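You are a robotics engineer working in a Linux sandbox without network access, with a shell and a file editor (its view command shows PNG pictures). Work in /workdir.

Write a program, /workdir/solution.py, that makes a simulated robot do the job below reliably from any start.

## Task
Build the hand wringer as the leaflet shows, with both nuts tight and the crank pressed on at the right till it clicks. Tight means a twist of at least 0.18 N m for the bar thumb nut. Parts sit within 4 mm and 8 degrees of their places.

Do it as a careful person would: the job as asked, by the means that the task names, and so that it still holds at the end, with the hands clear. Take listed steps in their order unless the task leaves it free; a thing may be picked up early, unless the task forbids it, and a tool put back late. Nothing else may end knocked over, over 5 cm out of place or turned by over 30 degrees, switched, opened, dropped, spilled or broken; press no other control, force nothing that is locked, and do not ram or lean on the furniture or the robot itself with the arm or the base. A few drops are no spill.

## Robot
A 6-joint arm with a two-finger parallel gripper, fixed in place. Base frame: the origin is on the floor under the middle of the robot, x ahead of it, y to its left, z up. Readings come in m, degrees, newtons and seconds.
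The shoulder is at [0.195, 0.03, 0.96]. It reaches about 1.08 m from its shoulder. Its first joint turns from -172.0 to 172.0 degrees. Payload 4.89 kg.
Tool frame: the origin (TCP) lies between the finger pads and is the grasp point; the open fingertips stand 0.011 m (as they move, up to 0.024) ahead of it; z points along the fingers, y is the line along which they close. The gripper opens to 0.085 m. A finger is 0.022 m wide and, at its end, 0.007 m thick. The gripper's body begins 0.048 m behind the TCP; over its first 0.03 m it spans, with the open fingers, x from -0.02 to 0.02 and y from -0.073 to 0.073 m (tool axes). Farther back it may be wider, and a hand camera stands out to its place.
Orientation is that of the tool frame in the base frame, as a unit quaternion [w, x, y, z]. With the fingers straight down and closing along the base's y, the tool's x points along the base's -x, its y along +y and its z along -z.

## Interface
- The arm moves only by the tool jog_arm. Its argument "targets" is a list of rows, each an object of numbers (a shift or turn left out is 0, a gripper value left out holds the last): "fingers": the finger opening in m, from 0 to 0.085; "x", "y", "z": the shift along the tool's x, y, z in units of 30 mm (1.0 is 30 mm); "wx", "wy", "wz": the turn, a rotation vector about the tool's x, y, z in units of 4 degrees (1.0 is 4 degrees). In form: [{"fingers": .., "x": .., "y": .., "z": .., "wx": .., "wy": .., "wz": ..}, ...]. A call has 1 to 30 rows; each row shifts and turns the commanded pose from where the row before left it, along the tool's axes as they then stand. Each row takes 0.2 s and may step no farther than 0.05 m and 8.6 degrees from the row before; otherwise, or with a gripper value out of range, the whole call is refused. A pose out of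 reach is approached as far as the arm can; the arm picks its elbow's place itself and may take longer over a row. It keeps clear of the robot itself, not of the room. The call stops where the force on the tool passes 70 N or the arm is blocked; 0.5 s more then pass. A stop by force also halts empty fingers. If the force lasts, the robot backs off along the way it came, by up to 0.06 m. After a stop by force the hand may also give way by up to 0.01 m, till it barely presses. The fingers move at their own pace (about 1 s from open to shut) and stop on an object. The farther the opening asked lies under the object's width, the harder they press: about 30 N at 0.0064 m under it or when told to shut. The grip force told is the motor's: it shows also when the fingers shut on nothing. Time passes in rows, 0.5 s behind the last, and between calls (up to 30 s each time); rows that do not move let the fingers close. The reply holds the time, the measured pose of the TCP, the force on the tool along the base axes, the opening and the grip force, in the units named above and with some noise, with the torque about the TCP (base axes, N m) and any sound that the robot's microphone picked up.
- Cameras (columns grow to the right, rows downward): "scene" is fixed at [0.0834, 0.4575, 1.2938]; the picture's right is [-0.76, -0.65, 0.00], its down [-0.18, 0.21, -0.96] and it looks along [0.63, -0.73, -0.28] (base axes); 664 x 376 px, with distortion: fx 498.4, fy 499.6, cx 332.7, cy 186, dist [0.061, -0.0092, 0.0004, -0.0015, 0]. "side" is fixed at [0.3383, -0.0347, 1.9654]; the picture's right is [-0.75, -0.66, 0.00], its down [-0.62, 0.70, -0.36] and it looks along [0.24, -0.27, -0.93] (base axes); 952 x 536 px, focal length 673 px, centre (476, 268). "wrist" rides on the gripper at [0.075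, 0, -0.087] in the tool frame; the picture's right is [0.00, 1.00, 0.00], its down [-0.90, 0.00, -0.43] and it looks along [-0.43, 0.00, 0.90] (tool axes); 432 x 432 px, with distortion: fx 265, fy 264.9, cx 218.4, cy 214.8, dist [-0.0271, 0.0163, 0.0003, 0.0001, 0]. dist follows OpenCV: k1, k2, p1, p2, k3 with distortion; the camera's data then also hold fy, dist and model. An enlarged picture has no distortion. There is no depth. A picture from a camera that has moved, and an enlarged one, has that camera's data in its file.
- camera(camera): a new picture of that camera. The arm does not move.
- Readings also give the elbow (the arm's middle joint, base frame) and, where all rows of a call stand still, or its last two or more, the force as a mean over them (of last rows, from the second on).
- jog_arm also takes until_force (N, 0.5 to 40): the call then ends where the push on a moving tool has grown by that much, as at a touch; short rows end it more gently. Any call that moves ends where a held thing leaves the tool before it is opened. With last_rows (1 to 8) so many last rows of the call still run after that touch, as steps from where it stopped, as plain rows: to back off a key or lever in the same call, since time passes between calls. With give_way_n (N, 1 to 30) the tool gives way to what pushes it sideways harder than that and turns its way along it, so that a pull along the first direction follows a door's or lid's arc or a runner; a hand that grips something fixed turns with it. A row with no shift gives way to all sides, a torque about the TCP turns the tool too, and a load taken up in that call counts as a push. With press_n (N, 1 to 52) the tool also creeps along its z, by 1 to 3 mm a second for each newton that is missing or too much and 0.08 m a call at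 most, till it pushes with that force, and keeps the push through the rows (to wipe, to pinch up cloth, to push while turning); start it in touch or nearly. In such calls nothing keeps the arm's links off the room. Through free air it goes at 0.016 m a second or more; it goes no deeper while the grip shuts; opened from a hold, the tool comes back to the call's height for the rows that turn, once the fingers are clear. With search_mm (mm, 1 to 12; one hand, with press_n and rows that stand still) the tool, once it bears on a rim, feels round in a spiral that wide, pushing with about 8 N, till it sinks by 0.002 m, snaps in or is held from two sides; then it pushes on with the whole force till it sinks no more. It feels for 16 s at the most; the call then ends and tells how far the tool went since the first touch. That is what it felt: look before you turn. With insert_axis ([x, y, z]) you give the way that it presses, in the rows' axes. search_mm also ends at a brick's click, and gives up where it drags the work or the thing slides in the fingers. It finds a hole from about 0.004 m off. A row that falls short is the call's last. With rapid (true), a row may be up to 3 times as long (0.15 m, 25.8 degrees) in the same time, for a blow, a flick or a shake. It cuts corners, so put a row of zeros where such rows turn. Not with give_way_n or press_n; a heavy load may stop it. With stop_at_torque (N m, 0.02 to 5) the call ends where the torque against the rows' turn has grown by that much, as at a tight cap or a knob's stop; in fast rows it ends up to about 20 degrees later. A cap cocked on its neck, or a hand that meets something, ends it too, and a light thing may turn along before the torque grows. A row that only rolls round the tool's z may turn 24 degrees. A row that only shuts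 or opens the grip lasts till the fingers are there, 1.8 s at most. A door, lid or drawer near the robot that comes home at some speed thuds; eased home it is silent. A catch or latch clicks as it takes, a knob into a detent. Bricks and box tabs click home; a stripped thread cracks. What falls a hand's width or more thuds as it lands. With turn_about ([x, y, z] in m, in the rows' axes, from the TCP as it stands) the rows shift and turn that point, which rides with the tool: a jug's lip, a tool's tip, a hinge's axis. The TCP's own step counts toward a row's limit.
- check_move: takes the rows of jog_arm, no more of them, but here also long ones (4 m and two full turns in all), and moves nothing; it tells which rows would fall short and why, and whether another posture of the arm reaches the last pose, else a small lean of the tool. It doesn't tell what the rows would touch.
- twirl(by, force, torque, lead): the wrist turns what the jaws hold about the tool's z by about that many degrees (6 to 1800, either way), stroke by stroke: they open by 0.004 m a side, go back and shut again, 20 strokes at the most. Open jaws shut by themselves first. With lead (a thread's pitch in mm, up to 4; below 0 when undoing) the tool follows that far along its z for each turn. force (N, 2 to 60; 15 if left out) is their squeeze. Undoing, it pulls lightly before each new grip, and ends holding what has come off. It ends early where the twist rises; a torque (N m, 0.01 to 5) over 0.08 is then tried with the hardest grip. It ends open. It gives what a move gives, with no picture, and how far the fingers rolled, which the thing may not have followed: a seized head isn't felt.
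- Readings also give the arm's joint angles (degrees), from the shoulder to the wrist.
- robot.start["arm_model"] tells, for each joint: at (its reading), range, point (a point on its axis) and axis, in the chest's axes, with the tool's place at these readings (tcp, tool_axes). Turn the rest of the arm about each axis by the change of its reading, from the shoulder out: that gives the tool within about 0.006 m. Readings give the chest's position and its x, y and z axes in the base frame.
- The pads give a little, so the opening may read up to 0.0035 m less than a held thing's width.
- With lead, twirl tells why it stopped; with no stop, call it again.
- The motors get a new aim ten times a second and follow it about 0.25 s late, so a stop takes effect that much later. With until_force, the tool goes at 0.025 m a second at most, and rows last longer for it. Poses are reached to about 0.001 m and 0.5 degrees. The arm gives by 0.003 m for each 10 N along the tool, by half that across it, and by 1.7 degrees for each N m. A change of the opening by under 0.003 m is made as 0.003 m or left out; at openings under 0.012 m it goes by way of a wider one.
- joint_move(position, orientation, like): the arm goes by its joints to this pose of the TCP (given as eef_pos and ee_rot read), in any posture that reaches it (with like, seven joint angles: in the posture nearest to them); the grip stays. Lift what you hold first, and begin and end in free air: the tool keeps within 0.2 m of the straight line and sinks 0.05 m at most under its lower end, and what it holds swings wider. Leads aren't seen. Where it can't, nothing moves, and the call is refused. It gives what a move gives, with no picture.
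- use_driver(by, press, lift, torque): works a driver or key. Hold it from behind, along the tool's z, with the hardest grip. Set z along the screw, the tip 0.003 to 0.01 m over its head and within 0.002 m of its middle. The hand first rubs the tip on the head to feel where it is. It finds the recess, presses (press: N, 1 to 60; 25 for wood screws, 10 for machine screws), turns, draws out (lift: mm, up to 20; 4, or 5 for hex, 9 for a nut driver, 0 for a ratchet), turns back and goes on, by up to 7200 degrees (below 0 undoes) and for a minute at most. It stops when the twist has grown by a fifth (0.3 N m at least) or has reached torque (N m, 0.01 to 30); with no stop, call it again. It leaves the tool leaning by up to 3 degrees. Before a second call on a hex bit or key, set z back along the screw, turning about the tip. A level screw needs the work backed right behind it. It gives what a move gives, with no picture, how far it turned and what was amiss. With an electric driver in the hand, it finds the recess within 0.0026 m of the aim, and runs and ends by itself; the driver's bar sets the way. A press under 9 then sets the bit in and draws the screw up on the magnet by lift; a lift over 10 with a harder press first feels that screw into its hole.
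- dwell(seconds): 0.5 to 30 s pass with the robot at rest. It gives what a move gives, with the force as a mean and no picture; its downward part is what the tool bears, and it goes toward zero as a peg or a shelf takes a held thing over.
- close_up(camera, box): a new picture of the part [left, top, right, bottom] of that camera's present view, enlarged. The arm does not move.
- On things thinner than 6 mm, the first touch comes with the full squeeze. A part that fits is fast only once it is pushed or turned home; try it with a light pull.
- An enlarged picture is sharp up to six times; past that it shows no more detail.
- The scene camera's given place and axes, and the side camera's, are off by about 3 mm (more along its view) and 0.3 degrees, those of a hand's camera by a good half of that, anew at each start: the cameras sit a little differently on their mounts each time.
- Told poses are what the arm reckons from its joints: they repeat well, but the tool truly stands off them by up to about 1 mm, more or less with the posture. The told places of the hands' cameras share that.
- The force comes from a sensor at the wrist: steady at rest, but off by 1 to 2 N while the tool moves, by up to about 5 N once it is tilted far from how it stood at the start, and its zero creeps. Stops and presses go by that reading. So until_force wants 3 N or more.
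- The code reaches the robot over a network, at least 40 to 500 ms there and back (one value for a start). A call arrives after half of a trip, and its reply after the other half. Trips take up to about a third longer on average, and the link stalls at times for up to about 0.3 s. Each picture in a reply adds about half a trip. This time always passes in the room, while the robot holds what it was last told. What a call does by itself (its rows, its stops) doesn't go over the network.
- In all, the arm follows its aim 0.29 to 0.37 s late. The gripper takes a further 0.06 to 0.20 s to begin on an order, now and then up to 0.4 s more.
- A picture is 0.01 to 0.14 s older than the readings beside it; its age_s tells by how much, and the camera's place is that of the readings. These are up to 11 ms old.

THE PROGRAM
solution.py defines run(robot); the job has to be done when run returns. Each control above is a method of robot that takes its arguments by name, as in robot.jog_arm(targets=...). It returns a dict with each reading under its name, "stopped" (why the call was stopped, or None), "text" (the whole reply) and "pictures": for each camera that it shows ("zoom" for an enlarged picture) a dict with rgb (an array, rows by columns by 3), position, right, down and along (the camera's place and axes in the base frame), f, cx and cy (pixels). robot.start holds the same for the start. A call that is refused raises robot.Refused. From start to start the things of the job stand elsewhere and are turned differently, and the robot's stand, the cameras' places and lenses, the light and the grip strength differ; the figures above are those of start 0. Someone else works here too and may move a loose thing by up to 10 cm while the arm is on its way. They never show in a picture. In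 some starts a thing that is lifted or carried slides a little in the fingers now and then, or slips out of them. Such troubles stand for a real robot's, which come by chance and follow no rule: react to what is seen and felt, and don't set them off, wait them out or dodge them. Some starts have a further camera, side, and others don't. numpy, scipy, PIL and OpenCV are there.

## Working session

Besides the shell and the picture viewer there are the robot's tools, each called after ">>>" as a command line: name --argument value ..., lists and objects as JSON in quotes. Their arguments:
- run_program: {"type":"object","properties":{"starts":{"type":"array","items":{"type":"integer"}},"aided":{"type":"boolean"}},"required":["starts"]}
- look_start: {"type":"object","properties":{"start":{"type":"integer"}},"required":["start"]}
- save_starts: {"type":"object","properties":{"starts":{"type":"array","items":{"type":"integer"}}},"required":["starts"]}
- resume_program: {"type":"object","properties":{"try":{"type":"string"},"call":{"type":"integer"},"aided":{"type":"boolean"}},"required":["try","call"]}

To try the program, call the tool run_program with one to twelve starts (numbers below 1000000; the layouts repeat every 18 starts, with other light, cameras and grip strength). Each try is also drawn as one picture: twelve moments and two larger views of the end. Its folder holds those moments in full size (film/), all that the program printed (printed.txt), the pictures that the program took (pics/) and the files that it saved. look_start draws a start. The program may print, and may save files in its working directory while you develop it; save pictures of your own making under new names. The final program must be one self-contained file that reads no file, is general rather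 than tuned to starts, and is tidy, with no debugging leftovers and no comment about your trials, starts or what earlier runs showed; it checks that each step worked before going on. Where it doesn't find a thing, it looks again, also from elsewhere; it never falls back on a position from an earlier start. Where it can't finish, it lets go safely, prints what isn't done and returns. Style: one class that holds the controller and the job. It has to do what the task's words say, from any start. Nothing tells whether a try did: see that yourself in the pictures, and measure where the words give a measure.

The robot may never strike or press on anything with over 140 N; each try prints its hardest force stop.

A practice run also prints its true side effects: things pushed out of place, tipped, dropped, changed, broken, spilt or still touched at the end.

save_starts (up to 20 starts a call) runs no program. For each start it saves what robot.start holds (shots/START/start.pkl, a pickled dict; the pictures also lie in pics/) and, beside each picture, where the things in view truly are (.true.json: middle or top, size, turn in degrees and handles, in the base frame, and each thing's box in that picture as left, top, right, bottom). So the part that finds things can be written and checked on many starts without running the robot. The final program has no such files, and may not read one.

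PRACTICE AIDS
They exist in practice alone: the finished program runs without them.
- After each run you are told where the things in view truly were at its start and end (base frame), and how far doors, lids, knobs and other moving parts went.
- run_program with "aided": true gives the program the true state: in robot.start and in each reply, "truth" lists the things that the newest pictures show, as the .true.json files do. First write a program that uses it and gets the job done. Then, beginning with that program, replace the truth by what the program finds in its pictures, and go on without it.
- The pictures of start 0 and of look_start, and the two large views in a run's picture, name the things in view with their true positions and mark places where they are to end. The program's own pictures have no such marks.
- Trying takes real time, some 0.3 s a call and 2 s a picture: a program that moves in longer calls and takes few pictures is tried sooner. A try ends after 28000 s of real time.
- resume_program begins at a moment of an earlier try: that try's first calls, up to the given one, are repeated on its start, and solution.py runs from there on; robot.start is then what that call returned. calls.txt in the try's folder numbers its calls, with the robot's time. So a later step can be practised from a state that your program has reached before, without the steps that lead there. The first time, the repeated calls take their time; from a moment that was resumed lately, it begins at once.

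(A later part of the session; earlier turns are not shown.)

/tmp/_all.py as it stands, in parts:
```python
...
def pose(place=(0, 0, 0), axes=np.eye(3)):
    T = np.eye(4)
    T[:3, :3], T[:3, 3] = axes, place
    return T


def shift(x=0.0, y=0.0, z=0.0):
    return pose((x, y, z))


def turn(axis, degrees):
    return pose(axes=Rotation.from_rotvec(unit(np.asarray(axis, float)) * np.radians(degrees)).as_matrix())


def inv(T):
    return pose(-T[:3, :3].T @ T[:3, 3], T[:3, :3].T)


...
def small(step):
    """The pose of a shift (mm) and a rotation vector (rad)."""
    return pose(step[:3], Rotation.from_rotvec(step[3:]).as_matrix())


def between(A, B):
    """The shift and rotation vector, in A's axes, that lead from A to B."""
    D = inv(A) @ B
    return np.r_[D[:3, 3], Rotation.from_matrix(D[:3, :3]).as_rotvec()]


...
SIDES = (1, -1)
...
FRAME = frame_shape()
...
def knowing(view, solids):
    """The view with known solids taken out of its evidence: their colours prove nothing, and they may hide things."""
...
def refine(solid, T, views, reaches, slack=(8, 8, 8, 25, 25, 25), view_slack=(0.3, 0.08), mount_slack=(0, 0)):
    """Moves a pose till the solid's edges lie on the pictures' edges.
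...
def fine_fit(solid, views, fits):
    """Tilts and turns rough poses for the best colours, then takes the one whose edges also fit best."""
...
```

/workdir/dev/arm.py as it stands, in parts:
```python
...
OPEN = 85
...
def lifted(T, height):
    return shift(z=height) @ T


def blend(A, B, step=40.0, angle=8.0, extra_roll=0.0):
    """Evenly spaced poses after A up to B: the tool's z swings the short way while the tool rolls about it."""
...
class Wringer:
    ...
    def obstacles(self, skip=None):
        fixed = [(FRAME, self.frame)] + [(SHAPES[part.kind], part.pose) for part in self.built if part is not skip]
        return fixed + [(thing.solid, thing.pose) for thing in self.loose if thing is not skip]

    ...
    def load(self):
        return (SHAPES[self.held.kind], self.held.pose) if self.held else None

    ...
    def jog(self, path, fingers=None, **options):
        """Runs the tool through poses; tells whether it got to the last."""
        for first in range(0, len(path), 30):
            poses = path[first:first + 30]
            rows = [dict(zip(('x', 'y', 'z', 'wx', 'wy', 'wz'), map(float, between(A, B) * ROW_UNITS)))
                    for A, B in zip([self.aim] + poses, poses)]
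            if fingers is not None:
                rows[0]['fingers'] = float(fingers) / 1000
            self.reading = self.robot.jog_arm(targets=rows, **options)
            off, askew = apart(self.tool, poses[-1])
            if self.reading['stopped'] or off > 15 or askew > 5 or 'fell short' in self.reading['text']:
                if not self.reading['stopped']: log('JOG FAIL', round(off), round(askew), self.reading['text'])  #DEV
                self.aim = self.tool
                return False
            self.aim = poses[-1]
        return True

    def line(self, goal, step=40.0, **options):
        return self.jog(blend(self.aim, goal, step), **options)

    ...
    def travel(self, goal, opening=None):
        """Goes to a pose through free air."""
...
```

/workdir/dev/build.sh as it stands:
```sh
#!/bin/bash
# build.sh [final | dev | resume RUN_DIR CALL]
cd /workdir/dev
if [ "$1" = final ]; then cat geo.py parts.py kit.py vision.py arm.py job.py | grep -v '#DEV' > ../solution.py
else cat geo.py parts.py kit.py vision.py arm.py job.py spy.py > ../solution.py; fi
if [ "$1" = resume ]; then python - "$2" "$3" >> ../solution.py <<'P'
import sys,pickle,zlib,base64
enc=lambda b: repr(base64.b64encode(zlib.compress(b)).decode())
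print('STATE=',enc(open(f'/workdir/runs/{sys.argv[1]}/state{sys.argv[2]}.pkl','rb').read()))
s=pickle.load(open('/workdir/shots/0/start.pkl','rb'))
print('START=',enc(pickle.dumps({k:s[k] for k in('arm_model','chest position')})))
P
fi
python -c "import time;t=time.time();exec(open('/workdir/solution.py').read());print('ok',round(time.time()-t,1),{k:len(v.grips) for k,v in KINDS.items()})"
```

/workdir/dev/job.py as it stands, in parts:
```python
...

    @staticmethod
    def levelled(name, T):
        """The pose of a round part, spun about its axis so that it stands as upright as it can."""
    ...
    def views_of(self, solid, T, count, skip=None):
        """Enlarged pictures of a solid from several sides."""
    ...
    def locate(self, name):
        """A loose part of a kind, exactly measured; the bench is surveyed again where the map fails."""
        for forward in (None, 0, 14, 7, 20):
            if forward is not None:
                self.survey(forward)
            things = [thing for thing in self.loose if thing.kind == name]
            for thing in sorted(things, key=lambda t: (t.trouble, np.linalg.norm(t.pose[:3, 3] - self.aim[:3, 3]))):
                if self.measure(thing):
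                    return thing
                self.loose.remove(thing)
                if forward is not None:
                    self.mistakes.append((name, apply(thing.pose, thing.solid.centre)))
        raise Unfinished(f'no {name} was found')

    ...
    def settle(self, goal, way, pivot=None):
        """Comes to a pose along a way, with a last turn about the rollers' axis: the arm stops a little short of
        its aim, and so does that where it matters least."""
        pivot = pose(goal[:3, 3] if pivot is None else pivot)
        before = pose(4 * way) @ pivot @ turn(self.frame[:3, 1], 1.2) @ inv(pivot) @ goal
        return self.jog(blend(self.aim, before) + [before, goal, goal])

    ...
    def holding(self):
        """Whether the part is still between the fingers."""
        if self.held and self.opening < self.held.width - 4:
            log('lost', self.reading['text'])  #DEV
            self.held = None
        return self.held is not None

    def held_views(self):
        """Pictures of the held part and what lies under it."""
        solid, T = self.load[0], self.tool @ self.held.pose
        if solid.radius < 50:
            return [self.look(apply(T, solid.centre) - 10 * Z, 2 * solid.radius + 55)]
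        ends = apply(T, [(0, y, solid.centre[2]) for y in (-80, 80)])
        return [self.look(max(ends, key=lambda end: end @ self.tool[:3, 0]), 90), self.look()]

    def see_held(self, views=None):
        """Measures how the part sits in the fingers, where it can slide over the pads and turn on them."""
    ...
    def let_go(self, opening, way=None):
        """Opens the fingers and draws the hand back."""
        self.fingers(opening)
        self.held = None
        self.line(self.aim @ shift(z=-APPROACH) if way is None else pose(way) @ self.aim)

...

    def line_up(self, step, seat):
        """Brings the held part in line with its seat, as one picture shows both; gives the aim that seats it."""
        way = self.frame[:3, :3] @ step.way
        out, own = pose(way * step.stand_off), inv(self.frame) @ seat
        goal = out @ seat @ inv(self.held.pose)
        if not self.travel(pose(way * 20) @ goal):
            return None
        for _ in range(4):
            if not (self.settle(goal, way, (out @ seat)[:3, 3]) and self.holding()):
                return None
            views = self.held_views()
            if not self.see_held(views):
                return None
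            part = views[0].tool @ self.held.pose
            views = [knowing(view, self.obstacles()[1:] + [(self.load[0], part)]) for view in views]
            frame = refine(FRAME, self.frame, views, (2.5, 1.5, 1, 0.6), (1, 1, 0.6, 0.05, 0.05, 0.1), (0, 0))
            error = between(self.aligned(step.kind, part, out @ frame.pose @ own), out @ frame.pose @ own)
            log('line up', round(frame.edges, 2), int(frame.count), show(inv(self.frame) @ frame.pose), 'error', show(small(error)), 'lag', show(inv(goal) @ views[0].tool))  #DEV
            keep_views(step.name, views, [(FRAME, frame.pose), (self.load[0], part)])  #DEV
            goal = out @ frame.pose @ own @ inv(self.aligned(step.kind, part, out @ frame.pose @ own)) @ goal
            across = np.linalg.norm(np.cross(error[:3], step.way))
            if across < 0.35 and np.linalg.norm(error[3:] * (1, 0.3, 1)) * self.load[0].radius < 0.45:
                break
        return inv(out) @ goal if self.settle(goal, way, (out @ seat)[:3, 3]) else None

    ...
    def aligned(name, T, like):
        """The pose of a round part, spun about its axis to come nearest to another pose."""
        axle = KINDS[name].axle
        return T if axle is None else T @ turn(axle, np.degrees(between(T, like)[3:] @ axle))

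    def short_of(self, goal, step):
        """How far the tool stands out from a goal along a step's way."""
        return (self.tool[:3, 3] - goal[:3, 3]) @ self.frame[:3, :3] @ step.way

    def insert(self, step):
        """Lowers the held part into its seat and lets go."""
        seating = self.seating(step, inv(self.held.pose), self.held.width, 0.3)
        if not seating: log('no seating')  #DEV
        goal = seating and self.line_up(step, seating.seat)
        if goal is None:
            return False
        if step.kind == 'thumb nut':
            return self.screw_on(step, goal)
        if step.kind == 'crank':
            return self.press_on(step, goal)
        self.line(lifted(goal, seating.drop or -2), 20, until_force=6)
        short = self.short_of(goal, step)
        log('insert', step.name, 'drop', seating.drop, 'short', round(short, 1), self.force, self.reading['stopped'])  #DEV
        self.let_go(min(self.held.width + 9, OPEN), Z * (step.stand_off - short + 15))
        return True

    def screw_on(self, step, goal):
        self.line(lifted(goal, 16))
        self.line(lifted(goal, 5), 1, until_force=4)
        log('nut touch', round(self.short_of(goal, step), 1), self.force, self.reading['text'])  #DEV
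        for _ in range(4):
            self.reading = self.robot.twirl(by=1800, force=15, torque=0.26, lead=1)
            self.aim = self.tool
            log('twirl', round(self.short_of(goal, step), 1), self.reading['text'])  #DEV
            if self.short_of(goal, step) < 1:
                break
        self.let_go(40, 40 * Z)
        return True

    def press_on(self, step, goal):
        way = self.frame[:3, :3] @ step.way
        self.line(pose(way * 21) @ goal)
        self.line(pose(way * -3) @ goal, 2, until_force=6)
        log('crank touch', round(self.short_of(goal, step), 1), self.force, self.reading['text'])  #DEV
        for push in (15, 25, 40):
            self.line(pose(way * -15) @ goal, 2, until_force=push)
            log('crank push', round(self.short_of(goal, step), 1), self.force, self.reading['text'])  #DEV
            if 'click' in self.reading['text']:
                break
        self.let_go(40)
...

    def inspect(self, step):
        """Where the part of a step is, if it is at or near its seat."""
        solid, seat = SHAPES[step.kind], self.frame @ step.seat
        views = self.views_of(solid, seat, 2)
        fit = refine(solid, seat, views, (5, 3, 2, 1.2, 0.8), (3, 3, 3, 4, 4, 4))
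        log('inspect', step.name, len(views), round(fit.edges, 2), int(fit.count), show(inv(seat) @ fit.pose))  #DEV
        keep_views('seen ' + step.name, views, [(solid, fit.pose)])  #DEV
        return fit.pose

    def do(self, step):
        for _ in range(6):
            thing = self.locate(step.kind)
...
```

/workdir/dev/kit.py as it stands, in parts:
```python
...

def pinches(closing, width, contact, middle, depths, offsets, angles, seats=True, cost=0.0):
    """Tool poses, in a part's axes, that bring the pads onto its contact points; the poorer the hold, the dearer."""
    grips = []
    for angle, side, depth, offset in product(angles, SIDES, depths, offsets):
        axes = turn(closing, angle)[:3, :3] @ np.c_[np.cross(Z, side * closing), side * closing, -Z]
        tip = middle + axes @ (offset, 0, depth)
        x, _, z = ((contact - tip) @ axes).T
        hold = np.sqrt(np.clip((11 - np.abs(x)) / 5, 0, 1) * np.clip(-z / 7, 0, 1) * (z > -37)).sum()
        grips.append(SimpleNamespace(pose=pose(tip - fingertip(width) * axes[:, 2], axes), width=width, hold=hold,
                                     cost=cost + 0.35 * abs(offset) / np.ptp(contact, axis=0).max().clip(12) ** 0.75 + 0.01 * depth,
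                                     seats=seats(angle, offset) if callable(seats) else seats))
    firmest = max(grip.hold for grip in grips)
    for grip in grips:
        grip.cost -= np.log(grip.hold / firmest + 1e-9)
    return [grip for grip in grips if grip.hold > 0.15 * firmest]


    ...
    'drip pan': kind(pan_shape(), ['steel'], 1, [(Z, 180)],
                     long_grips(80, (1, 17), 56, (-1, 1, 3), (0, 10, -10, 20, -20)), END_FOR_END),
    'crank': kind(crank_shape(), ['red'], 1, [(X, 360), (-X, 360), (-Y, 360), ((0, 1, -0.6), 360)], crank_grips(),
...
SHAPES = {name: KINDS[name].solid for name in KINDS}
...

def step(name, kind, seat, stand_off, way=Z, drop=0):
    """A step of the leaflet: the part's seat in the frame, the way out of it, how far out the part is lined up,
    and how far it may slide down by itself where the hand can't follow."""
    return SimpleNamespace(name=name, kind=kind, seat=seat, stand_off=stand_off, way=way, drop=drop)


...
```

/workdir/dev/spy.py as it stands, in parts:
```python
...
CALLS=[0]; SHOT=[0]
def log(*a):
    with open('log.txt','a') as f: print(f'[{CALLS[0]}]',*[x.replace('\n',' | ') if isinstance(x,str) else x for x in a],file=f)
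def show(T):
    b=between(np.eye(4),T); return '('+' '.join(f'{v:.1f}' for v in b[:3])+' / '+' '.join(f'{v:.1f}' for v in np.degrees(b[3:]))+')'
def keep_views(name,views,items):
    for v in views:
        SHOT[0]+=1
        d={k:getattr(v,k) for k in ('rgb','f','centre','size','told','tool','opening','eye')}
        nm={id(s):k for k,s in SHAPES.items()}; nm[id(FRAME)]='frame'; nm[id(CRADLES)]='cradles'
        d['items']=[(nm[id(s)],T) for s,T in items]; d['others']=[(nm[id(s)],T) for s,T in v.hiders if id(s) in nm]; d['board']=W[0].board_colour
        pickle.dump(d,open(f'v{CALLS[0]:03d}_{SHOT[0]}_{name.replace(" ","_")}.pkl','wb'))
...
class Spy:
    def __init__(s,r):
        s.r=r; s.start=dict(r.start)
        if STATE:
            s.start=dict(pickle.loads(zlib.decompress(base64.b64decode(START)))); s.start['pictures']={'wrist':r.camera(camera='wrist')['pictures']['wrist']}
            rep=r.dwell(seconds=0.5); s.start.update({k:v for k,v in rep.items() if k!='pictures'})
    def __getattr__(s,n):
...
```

View /workdir/my/a.png

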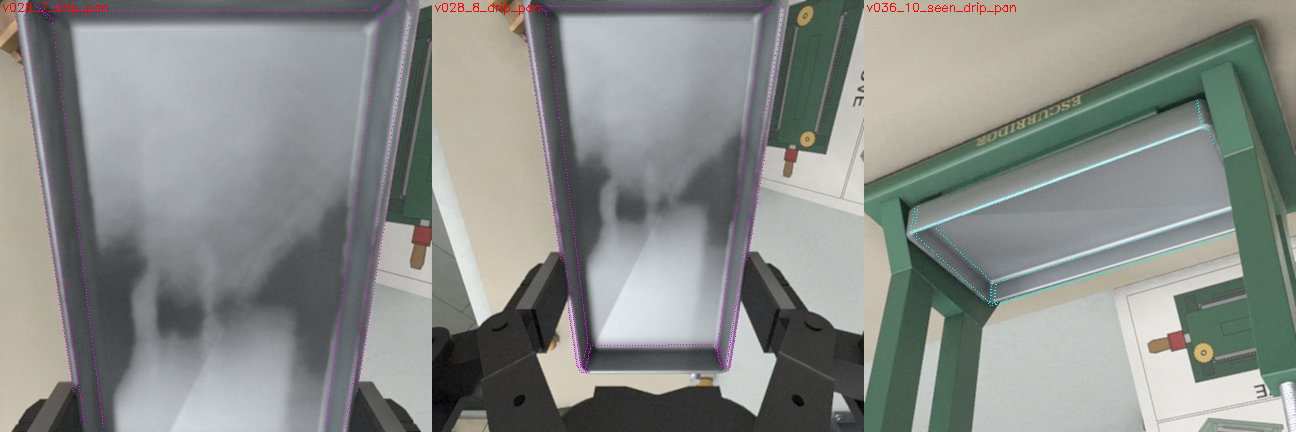

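```bash
cd /workdir/dev; export OMP_NUM_THREADS=1; python - <<'E'
s=open('kit.py').read()
s=s.replace("def pinches(closing, width, contact, middle, depths, offsets, angles, seats=True, cost=0.0):","def pinches(closing, width, contact, middle, depths, offsets, angles, seats=True, cost=0.0):")
s=s.replace("cost=cost + 0.35 * abs(offset) / np.ptp(contact, axis=0).max().clip(12) ** 0.75 + 0.01 * depth","cost=cost + 0.03 * abs(offset) + 0.01 * depth")
s=s.replace("(-1, 1, 3), (0, 10, -10, 20, -20))","(-3, -1, 1, 3), (0, 10, -10, 15, -15, 20, -20))")
a=s.index("def step(")
s=s[:a]+'''def step(name, kind, seat, entry, stand_off, way=Z, drop=0, tilt=0):
    """A step of the leaflet: the part's seat in the frame, how far out of it the part first meets its guide and is
    lined up, the way out, how far it may slide down by itself, and how it is tilted to pass between the posts."""
    return SimpleNamespace(name=name, kind=kind, seat=seat, entry=entry, stand_off=stand_off, way=way, drop=drop,
                           tilt=tilt)


HANDS = ('left', 1), ('right', -1)
STEPS = ([step('drip pan', 'drip pan', shift(z=15), 98, 178, tilt=24)]
         + [step(f'{hand} bearing block', 'bearing block', shift(0, 90 * s, 49.6), 105.4, 112, drop=24)
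            for hand, s in HANDS]
         + [step('drive roller', 'drive roller', shift(z=69.5), 26, 100),
            step('pressure roller', 'pressure roller', shift(z=107.5), 60, 68)]
         + [step(f'{hand} pressure block', 'pressure block', shift(0, 90 * s, 119.9), 35, 42) for hand, s in HANDS]
         + [step('top bar', 'top bar', shift(z=155), 21.4, 30)]
         + [step(f'{hand} thumb nut', 'thumb nut', shift(-23 * s, 90 * s, 171.8), 11.4, 34) for hand, s in HANDS]
         + [step('crank', 'crank', shift(0, -109.5, 69.5), 18.3, 30, -Y)])
NUDGES = (0, 0), (0, 0.7), (0, -0.7), (0.9, 0), (-0.9, 0), (0, 1.5), (0, -1.5), (1, 1), (-1, -1), (1, -1), (-1, 1)
'''
open('kit.py','w').write(s)
s=open('job.py').read()
s=s.replace("                self.loose.remove(thing)\n","                self.forget(thing)\n").replace("        self.loose.remove(thing)\n","        self.forget(thing)\n")
s=s.replace("""    @staticmethod
    def levelled""","""    def forget(self, thing):
        self.loose = [other for other in self.loose if other is not thing]

    @staticmethod
    def levelled""")
a=s.index("    def line_up("); b=s.index("    @staticmethod\n    def aligned")
s=s[:a]+'''    def line_up(self, step, hover):
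        """Brings the held part to a pose before its seat, by pictures that show both it and the frame."""
        way, own = self.frame[:3, :3] @ step.way, inv(self.frame) @ hover
        goal, lags = hover @ inv(self.held.pose), []
        if not self.travel(pose(way * 20) @ goal):
            return False
        for look in range(5):
            if not (self.settle(goal, way, hover[:3, 3]) and self.holding()):
                return False
            views = self.held_views()
            if not self.see_held(views):
                return False
            tool = views[0].tool
            views = [knowing(view, self.obstacles()[1:] + [(self.load[0], tool @ self.held.pose)]) for view in views]
            frame = refine(FRAME, self.frame, views, (2.5, 1.5, 1, 0.6), (1, 1, 0.6, 0.05, 0.05, 0.1), (0, 0))
            wanted = frame.pose @ own
            part = self.aligned(step.kind, tool @ self.held.pose, wanted)
            error = between(inv(self.frame) @ part @ inv(own), inv(self.frame) @ wanted @ inv(own))
            across = np.linalg.norm(np.cross(wanted[:3, 3] - part[:3, 3], way))
            askew = np.linalg.norm(error[3:] * (0.5, 0.2, 1)) * self.load[0].radius
            log('line up', round(frame.edges, 2), int(frame.count), show(inv(self.frame) @ frame.pose), 'error', show(inv(part) @ wanted), 'lag', show(inv(goal) @ tool))  #DEV
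            keep_views(step.name, views, [(FRAME, frame.pose), (self.load[0], tool @ self.held.pose)])  #DEV
            if max(across, askew) < (0.3 + 0.1 * look) * (3 if step.tilt else 1):
                return True
            lags.append(between(goal, tool))
            goal = wanted @ inv(part) @ tool @ small(-np.mean(lags + [np.zeros(6)], axis=0))
        return False

'''+s[b:]
a=s.index("    def insert("); b=s.index("    def screw_on")
s=s[:a]+'''    def insert(self, step):
        """Takes the held part to its seat, fits it and lets go."""
        seating = self.seating(step, inv(self.held.pose), self.held.width, 0.3)
        if not seating: log('no seating')  #DEV
        if not seating:
            return False
        out = pose(self.frame[:3, :3] @ step.way * step.stand_off)
        middle = pose(self.load[0].centre)
        tilts = [middle @ turn(X, side * step.tilt) @ inv(middle) for side in SIDES]
        tilt = min(tilts, key=lambda tilt: (seating.seat @ tilt @ inv(self.held.pose))[2, 2])
        if not self.line_up(step, out @ seating.seat @ tilt):
            return False
        goal = inv(out) @ self.aim
        if step.kind == 'thumb nut':
            return self.screw_on(step, goal)
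        if step.kind == 'crank':
            return self.press_on(step, goal)
        if step.tilt:
            goal = self.level_between_posts(step, goal, goal @ self.held.pose @ inv(tilt) @ inv(self.held.pose))
        if goal is None or not self.lower(step, goal, seating.drop):
            self.line(lifted(self.aim, step.stand_off + 20 - (self.tool @ self.held.pose)[2, 3] + seating.seat[2, 3]))
            return False
        self.let_go(min(self.held.width + 8, OPEN), Z * (step.stand_off - seating.drop + 15))
        return True

    def level_between_posts(self, step, tilted, level):
        """Passes the tilted pan between the posts and levels it there, giving way to them; gives the new goal."""
        if not self.line(lifted(tilted, step.entry), 20, until_force=6):
            return None
        free, across = self.force, self.frame[:3, 1]
        stages = blend(lifted(tilted, step.entry), lifted(level, step.entry), angle=4.1)
        aside = 0.0
        for stage in stages[1:]:
            self.line(pose(aside * across) @ stage)
            push = (self.force - free) @ across
            aside += np.sign(push) * (0.15 * abs(push) + 0.35) * (abs(push) > 0.8)
            log('level', round(push, 1), round(aside, 1))  #DEV
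        return pose(aside * across) @ level

    def lower(self, step, goal, drop):
        """Lowers the held part by touch, and tries again close by where it catches."""
        for nudge in NUDGES:
            aim = pose(self.frame[:3, :2] @ nudge) @ goal
            if not step.tilt:
                self.line(lifted(aim, step.entry + 6), 20, until_force=8 if not any(nudge) else None)
            if (self.line(lifted(aim, step.entry - 5), 1.5, until_force=4)
                    and self.line(lifted(aim, drop + 4), 20, until_force=8)):
                self.line(lifted(aim, drop or -3), 1.2, until_force=4)
            short = self.short_of(goal, step) - drop
            log('lower', step.name, nudge, 'drop', drop, 'short', round(short, 1), self.force, self.reading['moment'], bool(self.reading['stopped']))  #DEV
            if not self.holding() or short < 2.5:
                return self.holding()
            self.line(lifted(self.aim, max(step.entry + 6 - short - drop, 6)))
        return False

'''+s[b:]
a=s.index("    def inspect("); b=s.index("    def do(")
s=s[:a]+'''    def inspect(self, step):
        """Where the part of a step is, if it is at or near its seat."""
        solid, seat = SHAPES[step.kind], self.frame @ step.seat
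        views = self.views_of(solid, seat, 3)
        near = refine(solid, seat, views, (2, 1.2, 0.8), (1, 1, 1, 1, 1, 1))
        fit = fine_fit(solid, views, [near])
        log('inspect', step.name, len(views), round(near.edges, 2), int(near.count), show(inv(seat) @ near.pose), '|', round(fit.edges, 2), round(fit.colour, 2), show(inv(seat) @ fit.pose))  #DEV
        keep_views('seen ' + step.name, views, [(solid, fit.pose)])  #DEV
        return fit.pose

'''+s[b:]
open('job.py','w').write(s)
s=open('arm.py').read()
s=s.replace("""        for first in range(0, len(path), 30):
""","""        options = {name: value for name, value in options.items() if value is not None}
        for first in range(0, len(path), 30):
""")
open('arm.py','w').write(s)
s=open('spy.py').read()
s=s.replace("""            rep=r.dwell(seconds=0.5);""","""            CALLS[0]=AT+2
            rep=r.dwell(seconds=0.5);""")
open('spy.py','w').write(s)
s=open('build.sh').read()
s=s.replace("print('STATE='","print('AT=',sys.argv[2])\nprint('STATE='")
open('build.sh','w').write(s)
E
./build.sh resume 008_start41 26; sed -n 26,30p ../runs/009_start41/calls.txt; wc -l ../runs/009_start41/calls.txt
```

```text
ok 2.7 {'pressure roller': 120, 'drive roller': 120, 'top bar': 384, 'drip pan': 420, 'crank': 5536, 'pressure block': 3772, 'bearing block': 3764, 'thumb nut': 3960}
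26 42.5 s close_up
27 43.1 s camera
28 44.6 s dwell
29 47.3 s jog_arm
30 47.8 s close_up
75 ../runs/009_start41/calls.txt
```

>>> resume_program --try "008_start41" --call 26

```text
start 41: the program ran to its end; ended at 307 s after 118 calls; force stops 0; side effects: none; picture: runs/010_start41/film.png
truly, at the start (base frame, m): drip pan middle [0.539, -0.444, 0.901], turned 4.0 degrees; bearing block middle [0.35, -0.098, 0.905], turned 122.0 degrees; pressure block middle [0.53, -0.09, 0.909], turned -95.0 degrees; bearing block middle [0.441, -0.132, 0.905], turned 36.0 degrees; pressure block middle [0.6, -0.09, 0.909], turned -5.0 degrees; drive roller middle [0.49, 0.07, 0.915], turned -90.0 degrees; pressure roller middle [0.49, -0.01, 0.915], turned -90.0 degrees; top bar middle [0.444, -0.679, 0.905], turned -167.0 degrees; bar thumb nut middle [0.474, -0.542, 0.899], turned -89.0 degrees; bar thumb nut middle [0.631, -0.596, 0.899], turned 29.0 degrees; wringer crank middle [0.382, -0.494, 0.903], turned 17.0 degrees; hand wringer leaflet middle [0.75, -0.07, 1.013], turned -90.0 degrees
truly, at the end (base frame, m): drip pan middle [0.55, -0.249, 0.916], turned -90.0 degrees; bearing block middle [0.35, -0.098, 0.905], turned 122.0 degrees; pressure block middle [0.53, -0.09, 0.909], turned -95.0 degrees; bearing block middle [0.55, -0.16, 0.955], turned 90.0 degrees; pressure block middle [0.6, -0.09, 0.909], turned -5.0 degrees; drive roller middle [0.49, 0.07, 0.915], turned -90.0 degrees; pressure roller middle [0.49, -0.01, 0.915], turned -90.0 degrees; top bar middle [0.444, -0.679, 0.905], turned -167.0 degrees; bar thumb nut middle [0.474, -0.542, 0.899], turned -89.0 degrees; bar thumb nut middle [0.631, -0.596, 0.899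], turned 29.0 degrees; wringer crank middle [0.382, -0.494, 0.903], turned 16.0 degrees; hand wringer work board middle [0.49, -0.28, 0.896], turned -90.0 degrees; wringer frame middle [0.55, -0.25, 0.98], turned -90.0 degrees
truly, parts that move: token counter switch turns from 0 (shut) to 40 (open) degrees: -0 at the start, -0 to -0 on the way, -0 at the end; counter zero key slides from 0 (shut) to 3 (open) mm: -0 at the start, -0 to -0 on the way, -0 at the end; token counter weighing pan slides from -2 (shut) to 24 (open) mm: 0 at the start, 0 to 0 on the way, 0 at the end
Not done: the right bearing block could not be fitted
```

```bash
cd /workdir; ls runs; cut -c1-300 runs/010_start41/log.txt | tail -60; wc -l dev/*.py
```

```text
002_start2
003_start2
004_start16
005_start9
006_start1
007_start20
007_start22
007_start28
007_start30
007_start32
007_start35
008_start41
009_start41
010_start41
[28] ===== drip pan 44.6
[34] measure drip pan 3 0.72 0.68 (-11.2 -194.0 -1.0 / -0.0 -0.2 94.3) -1.4
[34] plan False 54.3
[36] last look 0.57 476 (-0.3 0.4 -0.4 / 0.1 0.4 0.0) grip (0.0 -23.0 18.9 / 127.3 127.3 0.0) 85
[39] gripped 80.0 [-0.5  1.7  2.6]
[43] held 0.65 708 (-0.1 -0.7 0.8 / 0.2 0.0 0.2) 80.0
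[47] held 0.76 704 (-0.0 0.6 0.0 / -0.1 -0.1 0.1) 80.0
[47] line up 0.0 0 (0.0 0.0 0.0 / 0.0 0.0 0.0) error (-0.5 0.1 0.3 / 0.3 0.4 0.1) lag (-0.6 0.4 0.2 / -0.3 -0.3 0.1)
[49] level 0.4 0.0
[50] level 0.5 0.0
[51] level 0.8 0.5
[52] level 1.5 1.0
[53] level 0.0 1.0
[55] lower drip pan (0, 0) drop 0 short 6.9 [ 0.7 -0.2 -0.4] [0.13, 0.05, 0.02] True
[57] lower drip pan (0, 0.7) drop 0 short 95.8 [-0.1 -0.6 -2.8] [-0.03, 0.0, 0.02] True
[61] lower drip pan (0, -0.7) drop 0 short 2.5 [-0.1  0.  -1.4] [0.0, 0.02, 0.01] True
[69] inspect drip pan 3 0.71 857 (-0.7 -0.0 0.5 / -0.1 0.3 0.1) | 0.35 0.0 (-7.3 -0.1 -4.2 / -0.3 5.0 0.1)
[69] ===== left bearing block 126.9
[75] measure bearing block 3 0.88 0.91 (-109.0 118.4 0.7 / -0.2 -0.2 126.3) 0.6
[75] plan False 138.5
[77] last look 0.97 205 (0.4 -0.3 -0.2 / 0.1 0.3 -0.0) grip (17.7 0.0 31.1 / 166.3 0.0 -68.9) 37
[80] gripped 23.2 [-0.8 -1.1 -0.4]
[83] held 0.91 146 (-0.4 0.1 1.1 / 0.0 0.5 0.0) 23.2
[86] held 0.87 138 (-0.9 -0.0 -0.3 / 0.0 -0.2 0.1) 23.2
[86] line up 0.74 141 (0.5 0.2 -0.1 / -0.0 0.0 -0.0) error (0.6 0.2 0.9 / -0.2 0.0 -0.0) lag (0.4 0.5 0.6 / 0.2 -0.1 -0.1)
[88] held 0.83 140 (-0.1 0.0 -0.0 / 0.1 -0.0 0.1) 23.2
[88] line up 0.77 143 (0.6 0.2 -0.0 / -0.0 0.0 -0.0) error (-1.0 0.3 0.2 / 0.1 0.3 -0.1) lag (0.8 0.5 -0.2 / -0.1 0.2 -0.0)
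[90] held 0.83 140 (0.0 -0.0 0.0 / -0.0 -0.0 0.0) 23.2
[90] line up 0.74 144 (0.4 0.2 -0.2 / -0.0 0.0 0.0) error (-0.4 0.2 -0.3 / 0.1 0.2 -0.2) lag (0.7 0.5 -0.4 / -0.1 0.2 -0.1)
[94] lower left bearing block (0, 0) drop 8 short -0.6 [ 0.8 -1.3  0.5] [0.16, 0.11, 0.11] False
[102] inspect left bearing block 3 0.95 438 (0.2 0.1 0.8 / 0.1 -0.3 0.2) | 0.95 0.73 (0.2 0.1 1.1 / 0.1 -0.4 0.2)
[102] ===== right bearing block 194.6
[106] NO ROUTE (-248.2 322.7 171.6 / 26.9 162.9 -3.4) (-291.2 65.2 124.4 / 26.9 162.9 -3.4) [15.0, 15.0]
[108] measure bearing block 3 0.82 0.91 (-199.8 152.3 0.4 / -0.1 -0.1 32.4) 0.4
[108] plan False 207.3
[109] JOG FAIL 14 10 time_s: 221.5 | eef_pos: [0.3155, -0.1165, 0.9577] | ee_rot: [0.333, -0.187, 0.916, 0.123] | ft_force: [1.7, -1.2, 0.9] | moment: [0.11, 0.27, 0.16] | opening: 0.0376 | finger_force: 0.0 | joint angles: [-94.4, -40.6, 0.0, 145.0, 76.7, 57.6, -125.7] | elbow: [0.0879, 0.2752, 1.2
[115] measure bearing block 3 0.83 0.93 (-199.8 152.4 0.3 / -0.1 -0.1 32.4) 0.3
[115] plan False 233.6
[116] JOG FAIL 22 14 time_s: 238.6 | eef_pos: [0.2952, -0.1389, 0.9647] | ee_rot: [0.303, -0.168, 0.933, 0.094] | ft_force: [0.9, -1.0, 0.6] | moment: [0.12, 0.15, 0.1] | opening: 0.0372 | finger_force: 0.1 | joint angles: [-98.1, -42.5, 0.0, 143.6, 77.3, 60.7, -124.8] | elbow: [0.1079, 0.283, 1.273
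[122] measure bearing block 3 0.84 0.93 (-199.9 152.4 0.4 / -0.1 -0.1 32.4) 0.4
[122] plan False 250.5
[123] JOG FAIL 22 14 time_s: 255.5 | eef_pos: [0.2961, -0.139, 0.9649] | ee_rot: [0.304, -0.168, 0.933, 0.094] | ft_force: [0.8, -1.1, 0.4] | moment: [0.12, 0.14, 0.11] | opening: 0.0372 | finger_force: 0.0 | joint angles: [-98.0, -42.5, 0.0, 143.6, 77.4, 60.5, -124.7] | elbow: [0.1071, 0.283, 1.273
[129] measure bearing block 3 0.84 0.93 (-199.9 152.4 0.4 / -0.1 -0.1 32.4) 0.4
[129] plan False 267.4
[130] JOG FAIL 24 14 time_s: 272.5 | eef_pos: [0.294, -0.1394, 0.9658] | ee_rot: [0.3, -0.168, 0.934, 0.094] | ft_force: [0.7, -1.0, 0.7] | moment: [0.13, 0.14, 0.1] | opening: 0.0368 | finger_force: 0.0 | joint angles: [-98.2, -42.6, 0.0, 143.3, 77.3, 61.0, -124.7] | elbow: [0.1079, 0.284, 1.273] |
[136] measure bearing block 3 0.84 0.93 (-200.0 152.5 0.6 / -0.1 -0.1 32.4) 0.6
[136] plan False 284.4
[137] JOG FAIL 23 13 time_s: 289.8 | eef_pos: [0.2953, -0.1391, 0.9655] | ee_rot: [0.305, -0.171, 0.932, 0.094] | ft_force: [1.0, -0.5, 0.8] | moment: [0.05, 0.17, 0.04] | opening: 0.0368 | finger_force: 0.0 | joint angles: [-98.3, -42.4, 0.0, 143.4, 76.9, 60.6, -125.5] | elbow: [0.109, 0.2829, 1.27
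[143] measure bearing block 3 0.84 0.93 (-199.8 152.4 0.5 / -0.0 -0.1 32.4) 0.4
[143] plan False 301.8
[144] JOG FAIL 23 14 time_s: 306.9 | eef_pos: [0.2946, -0.1385, 0.9657] | ee_rot: [0.302, -0.167, 0.934, 0.094] | ft_force: [1.3, -0.8, 0.6] | moment: [0.09, 0.19, 0.09] | opening: 0.0368 | finger_force: 0.0 | joint angles: [-98.1, -42.8, 0.0, 143.5, 77.2, 60.8, -124.6] | elbow: [0.1078, 0.2849, 1.2
   284 dev/arm.py
    65 dev/base.py
    12 dev/c1.py
    39 dev/c2.py
    52 dev/ctl.py
    24 dev/data.py
    10 dev/e1.py
    36 dev/e2.py
    32 dev/e3.py
    39 dev/e4.py
    46 dev/e5.py
    21 dev/f1.py
    49 dev/f2.py
    27 dev/f3.py
     8 dev/f4.py
    22 dev/f5.py
   218 dev/geo.py
   551 dev/job.py
   107 dev/kit.py
    12 dev/mont.py
    26 dev/p1.py
   117 dev/parts.py
    64 dev/shapefit.py
     9 dev/sheet.py
    40 dev/spy.py
    27 dev/t.py
    16 dev/v1.py
    19 dev/v2.py
    10 dev/v3.py
    36 dev/v4.py
    14 dev/v5.py
   248 dev/vision.py
    17 dev/vv.py
  2297 total
```

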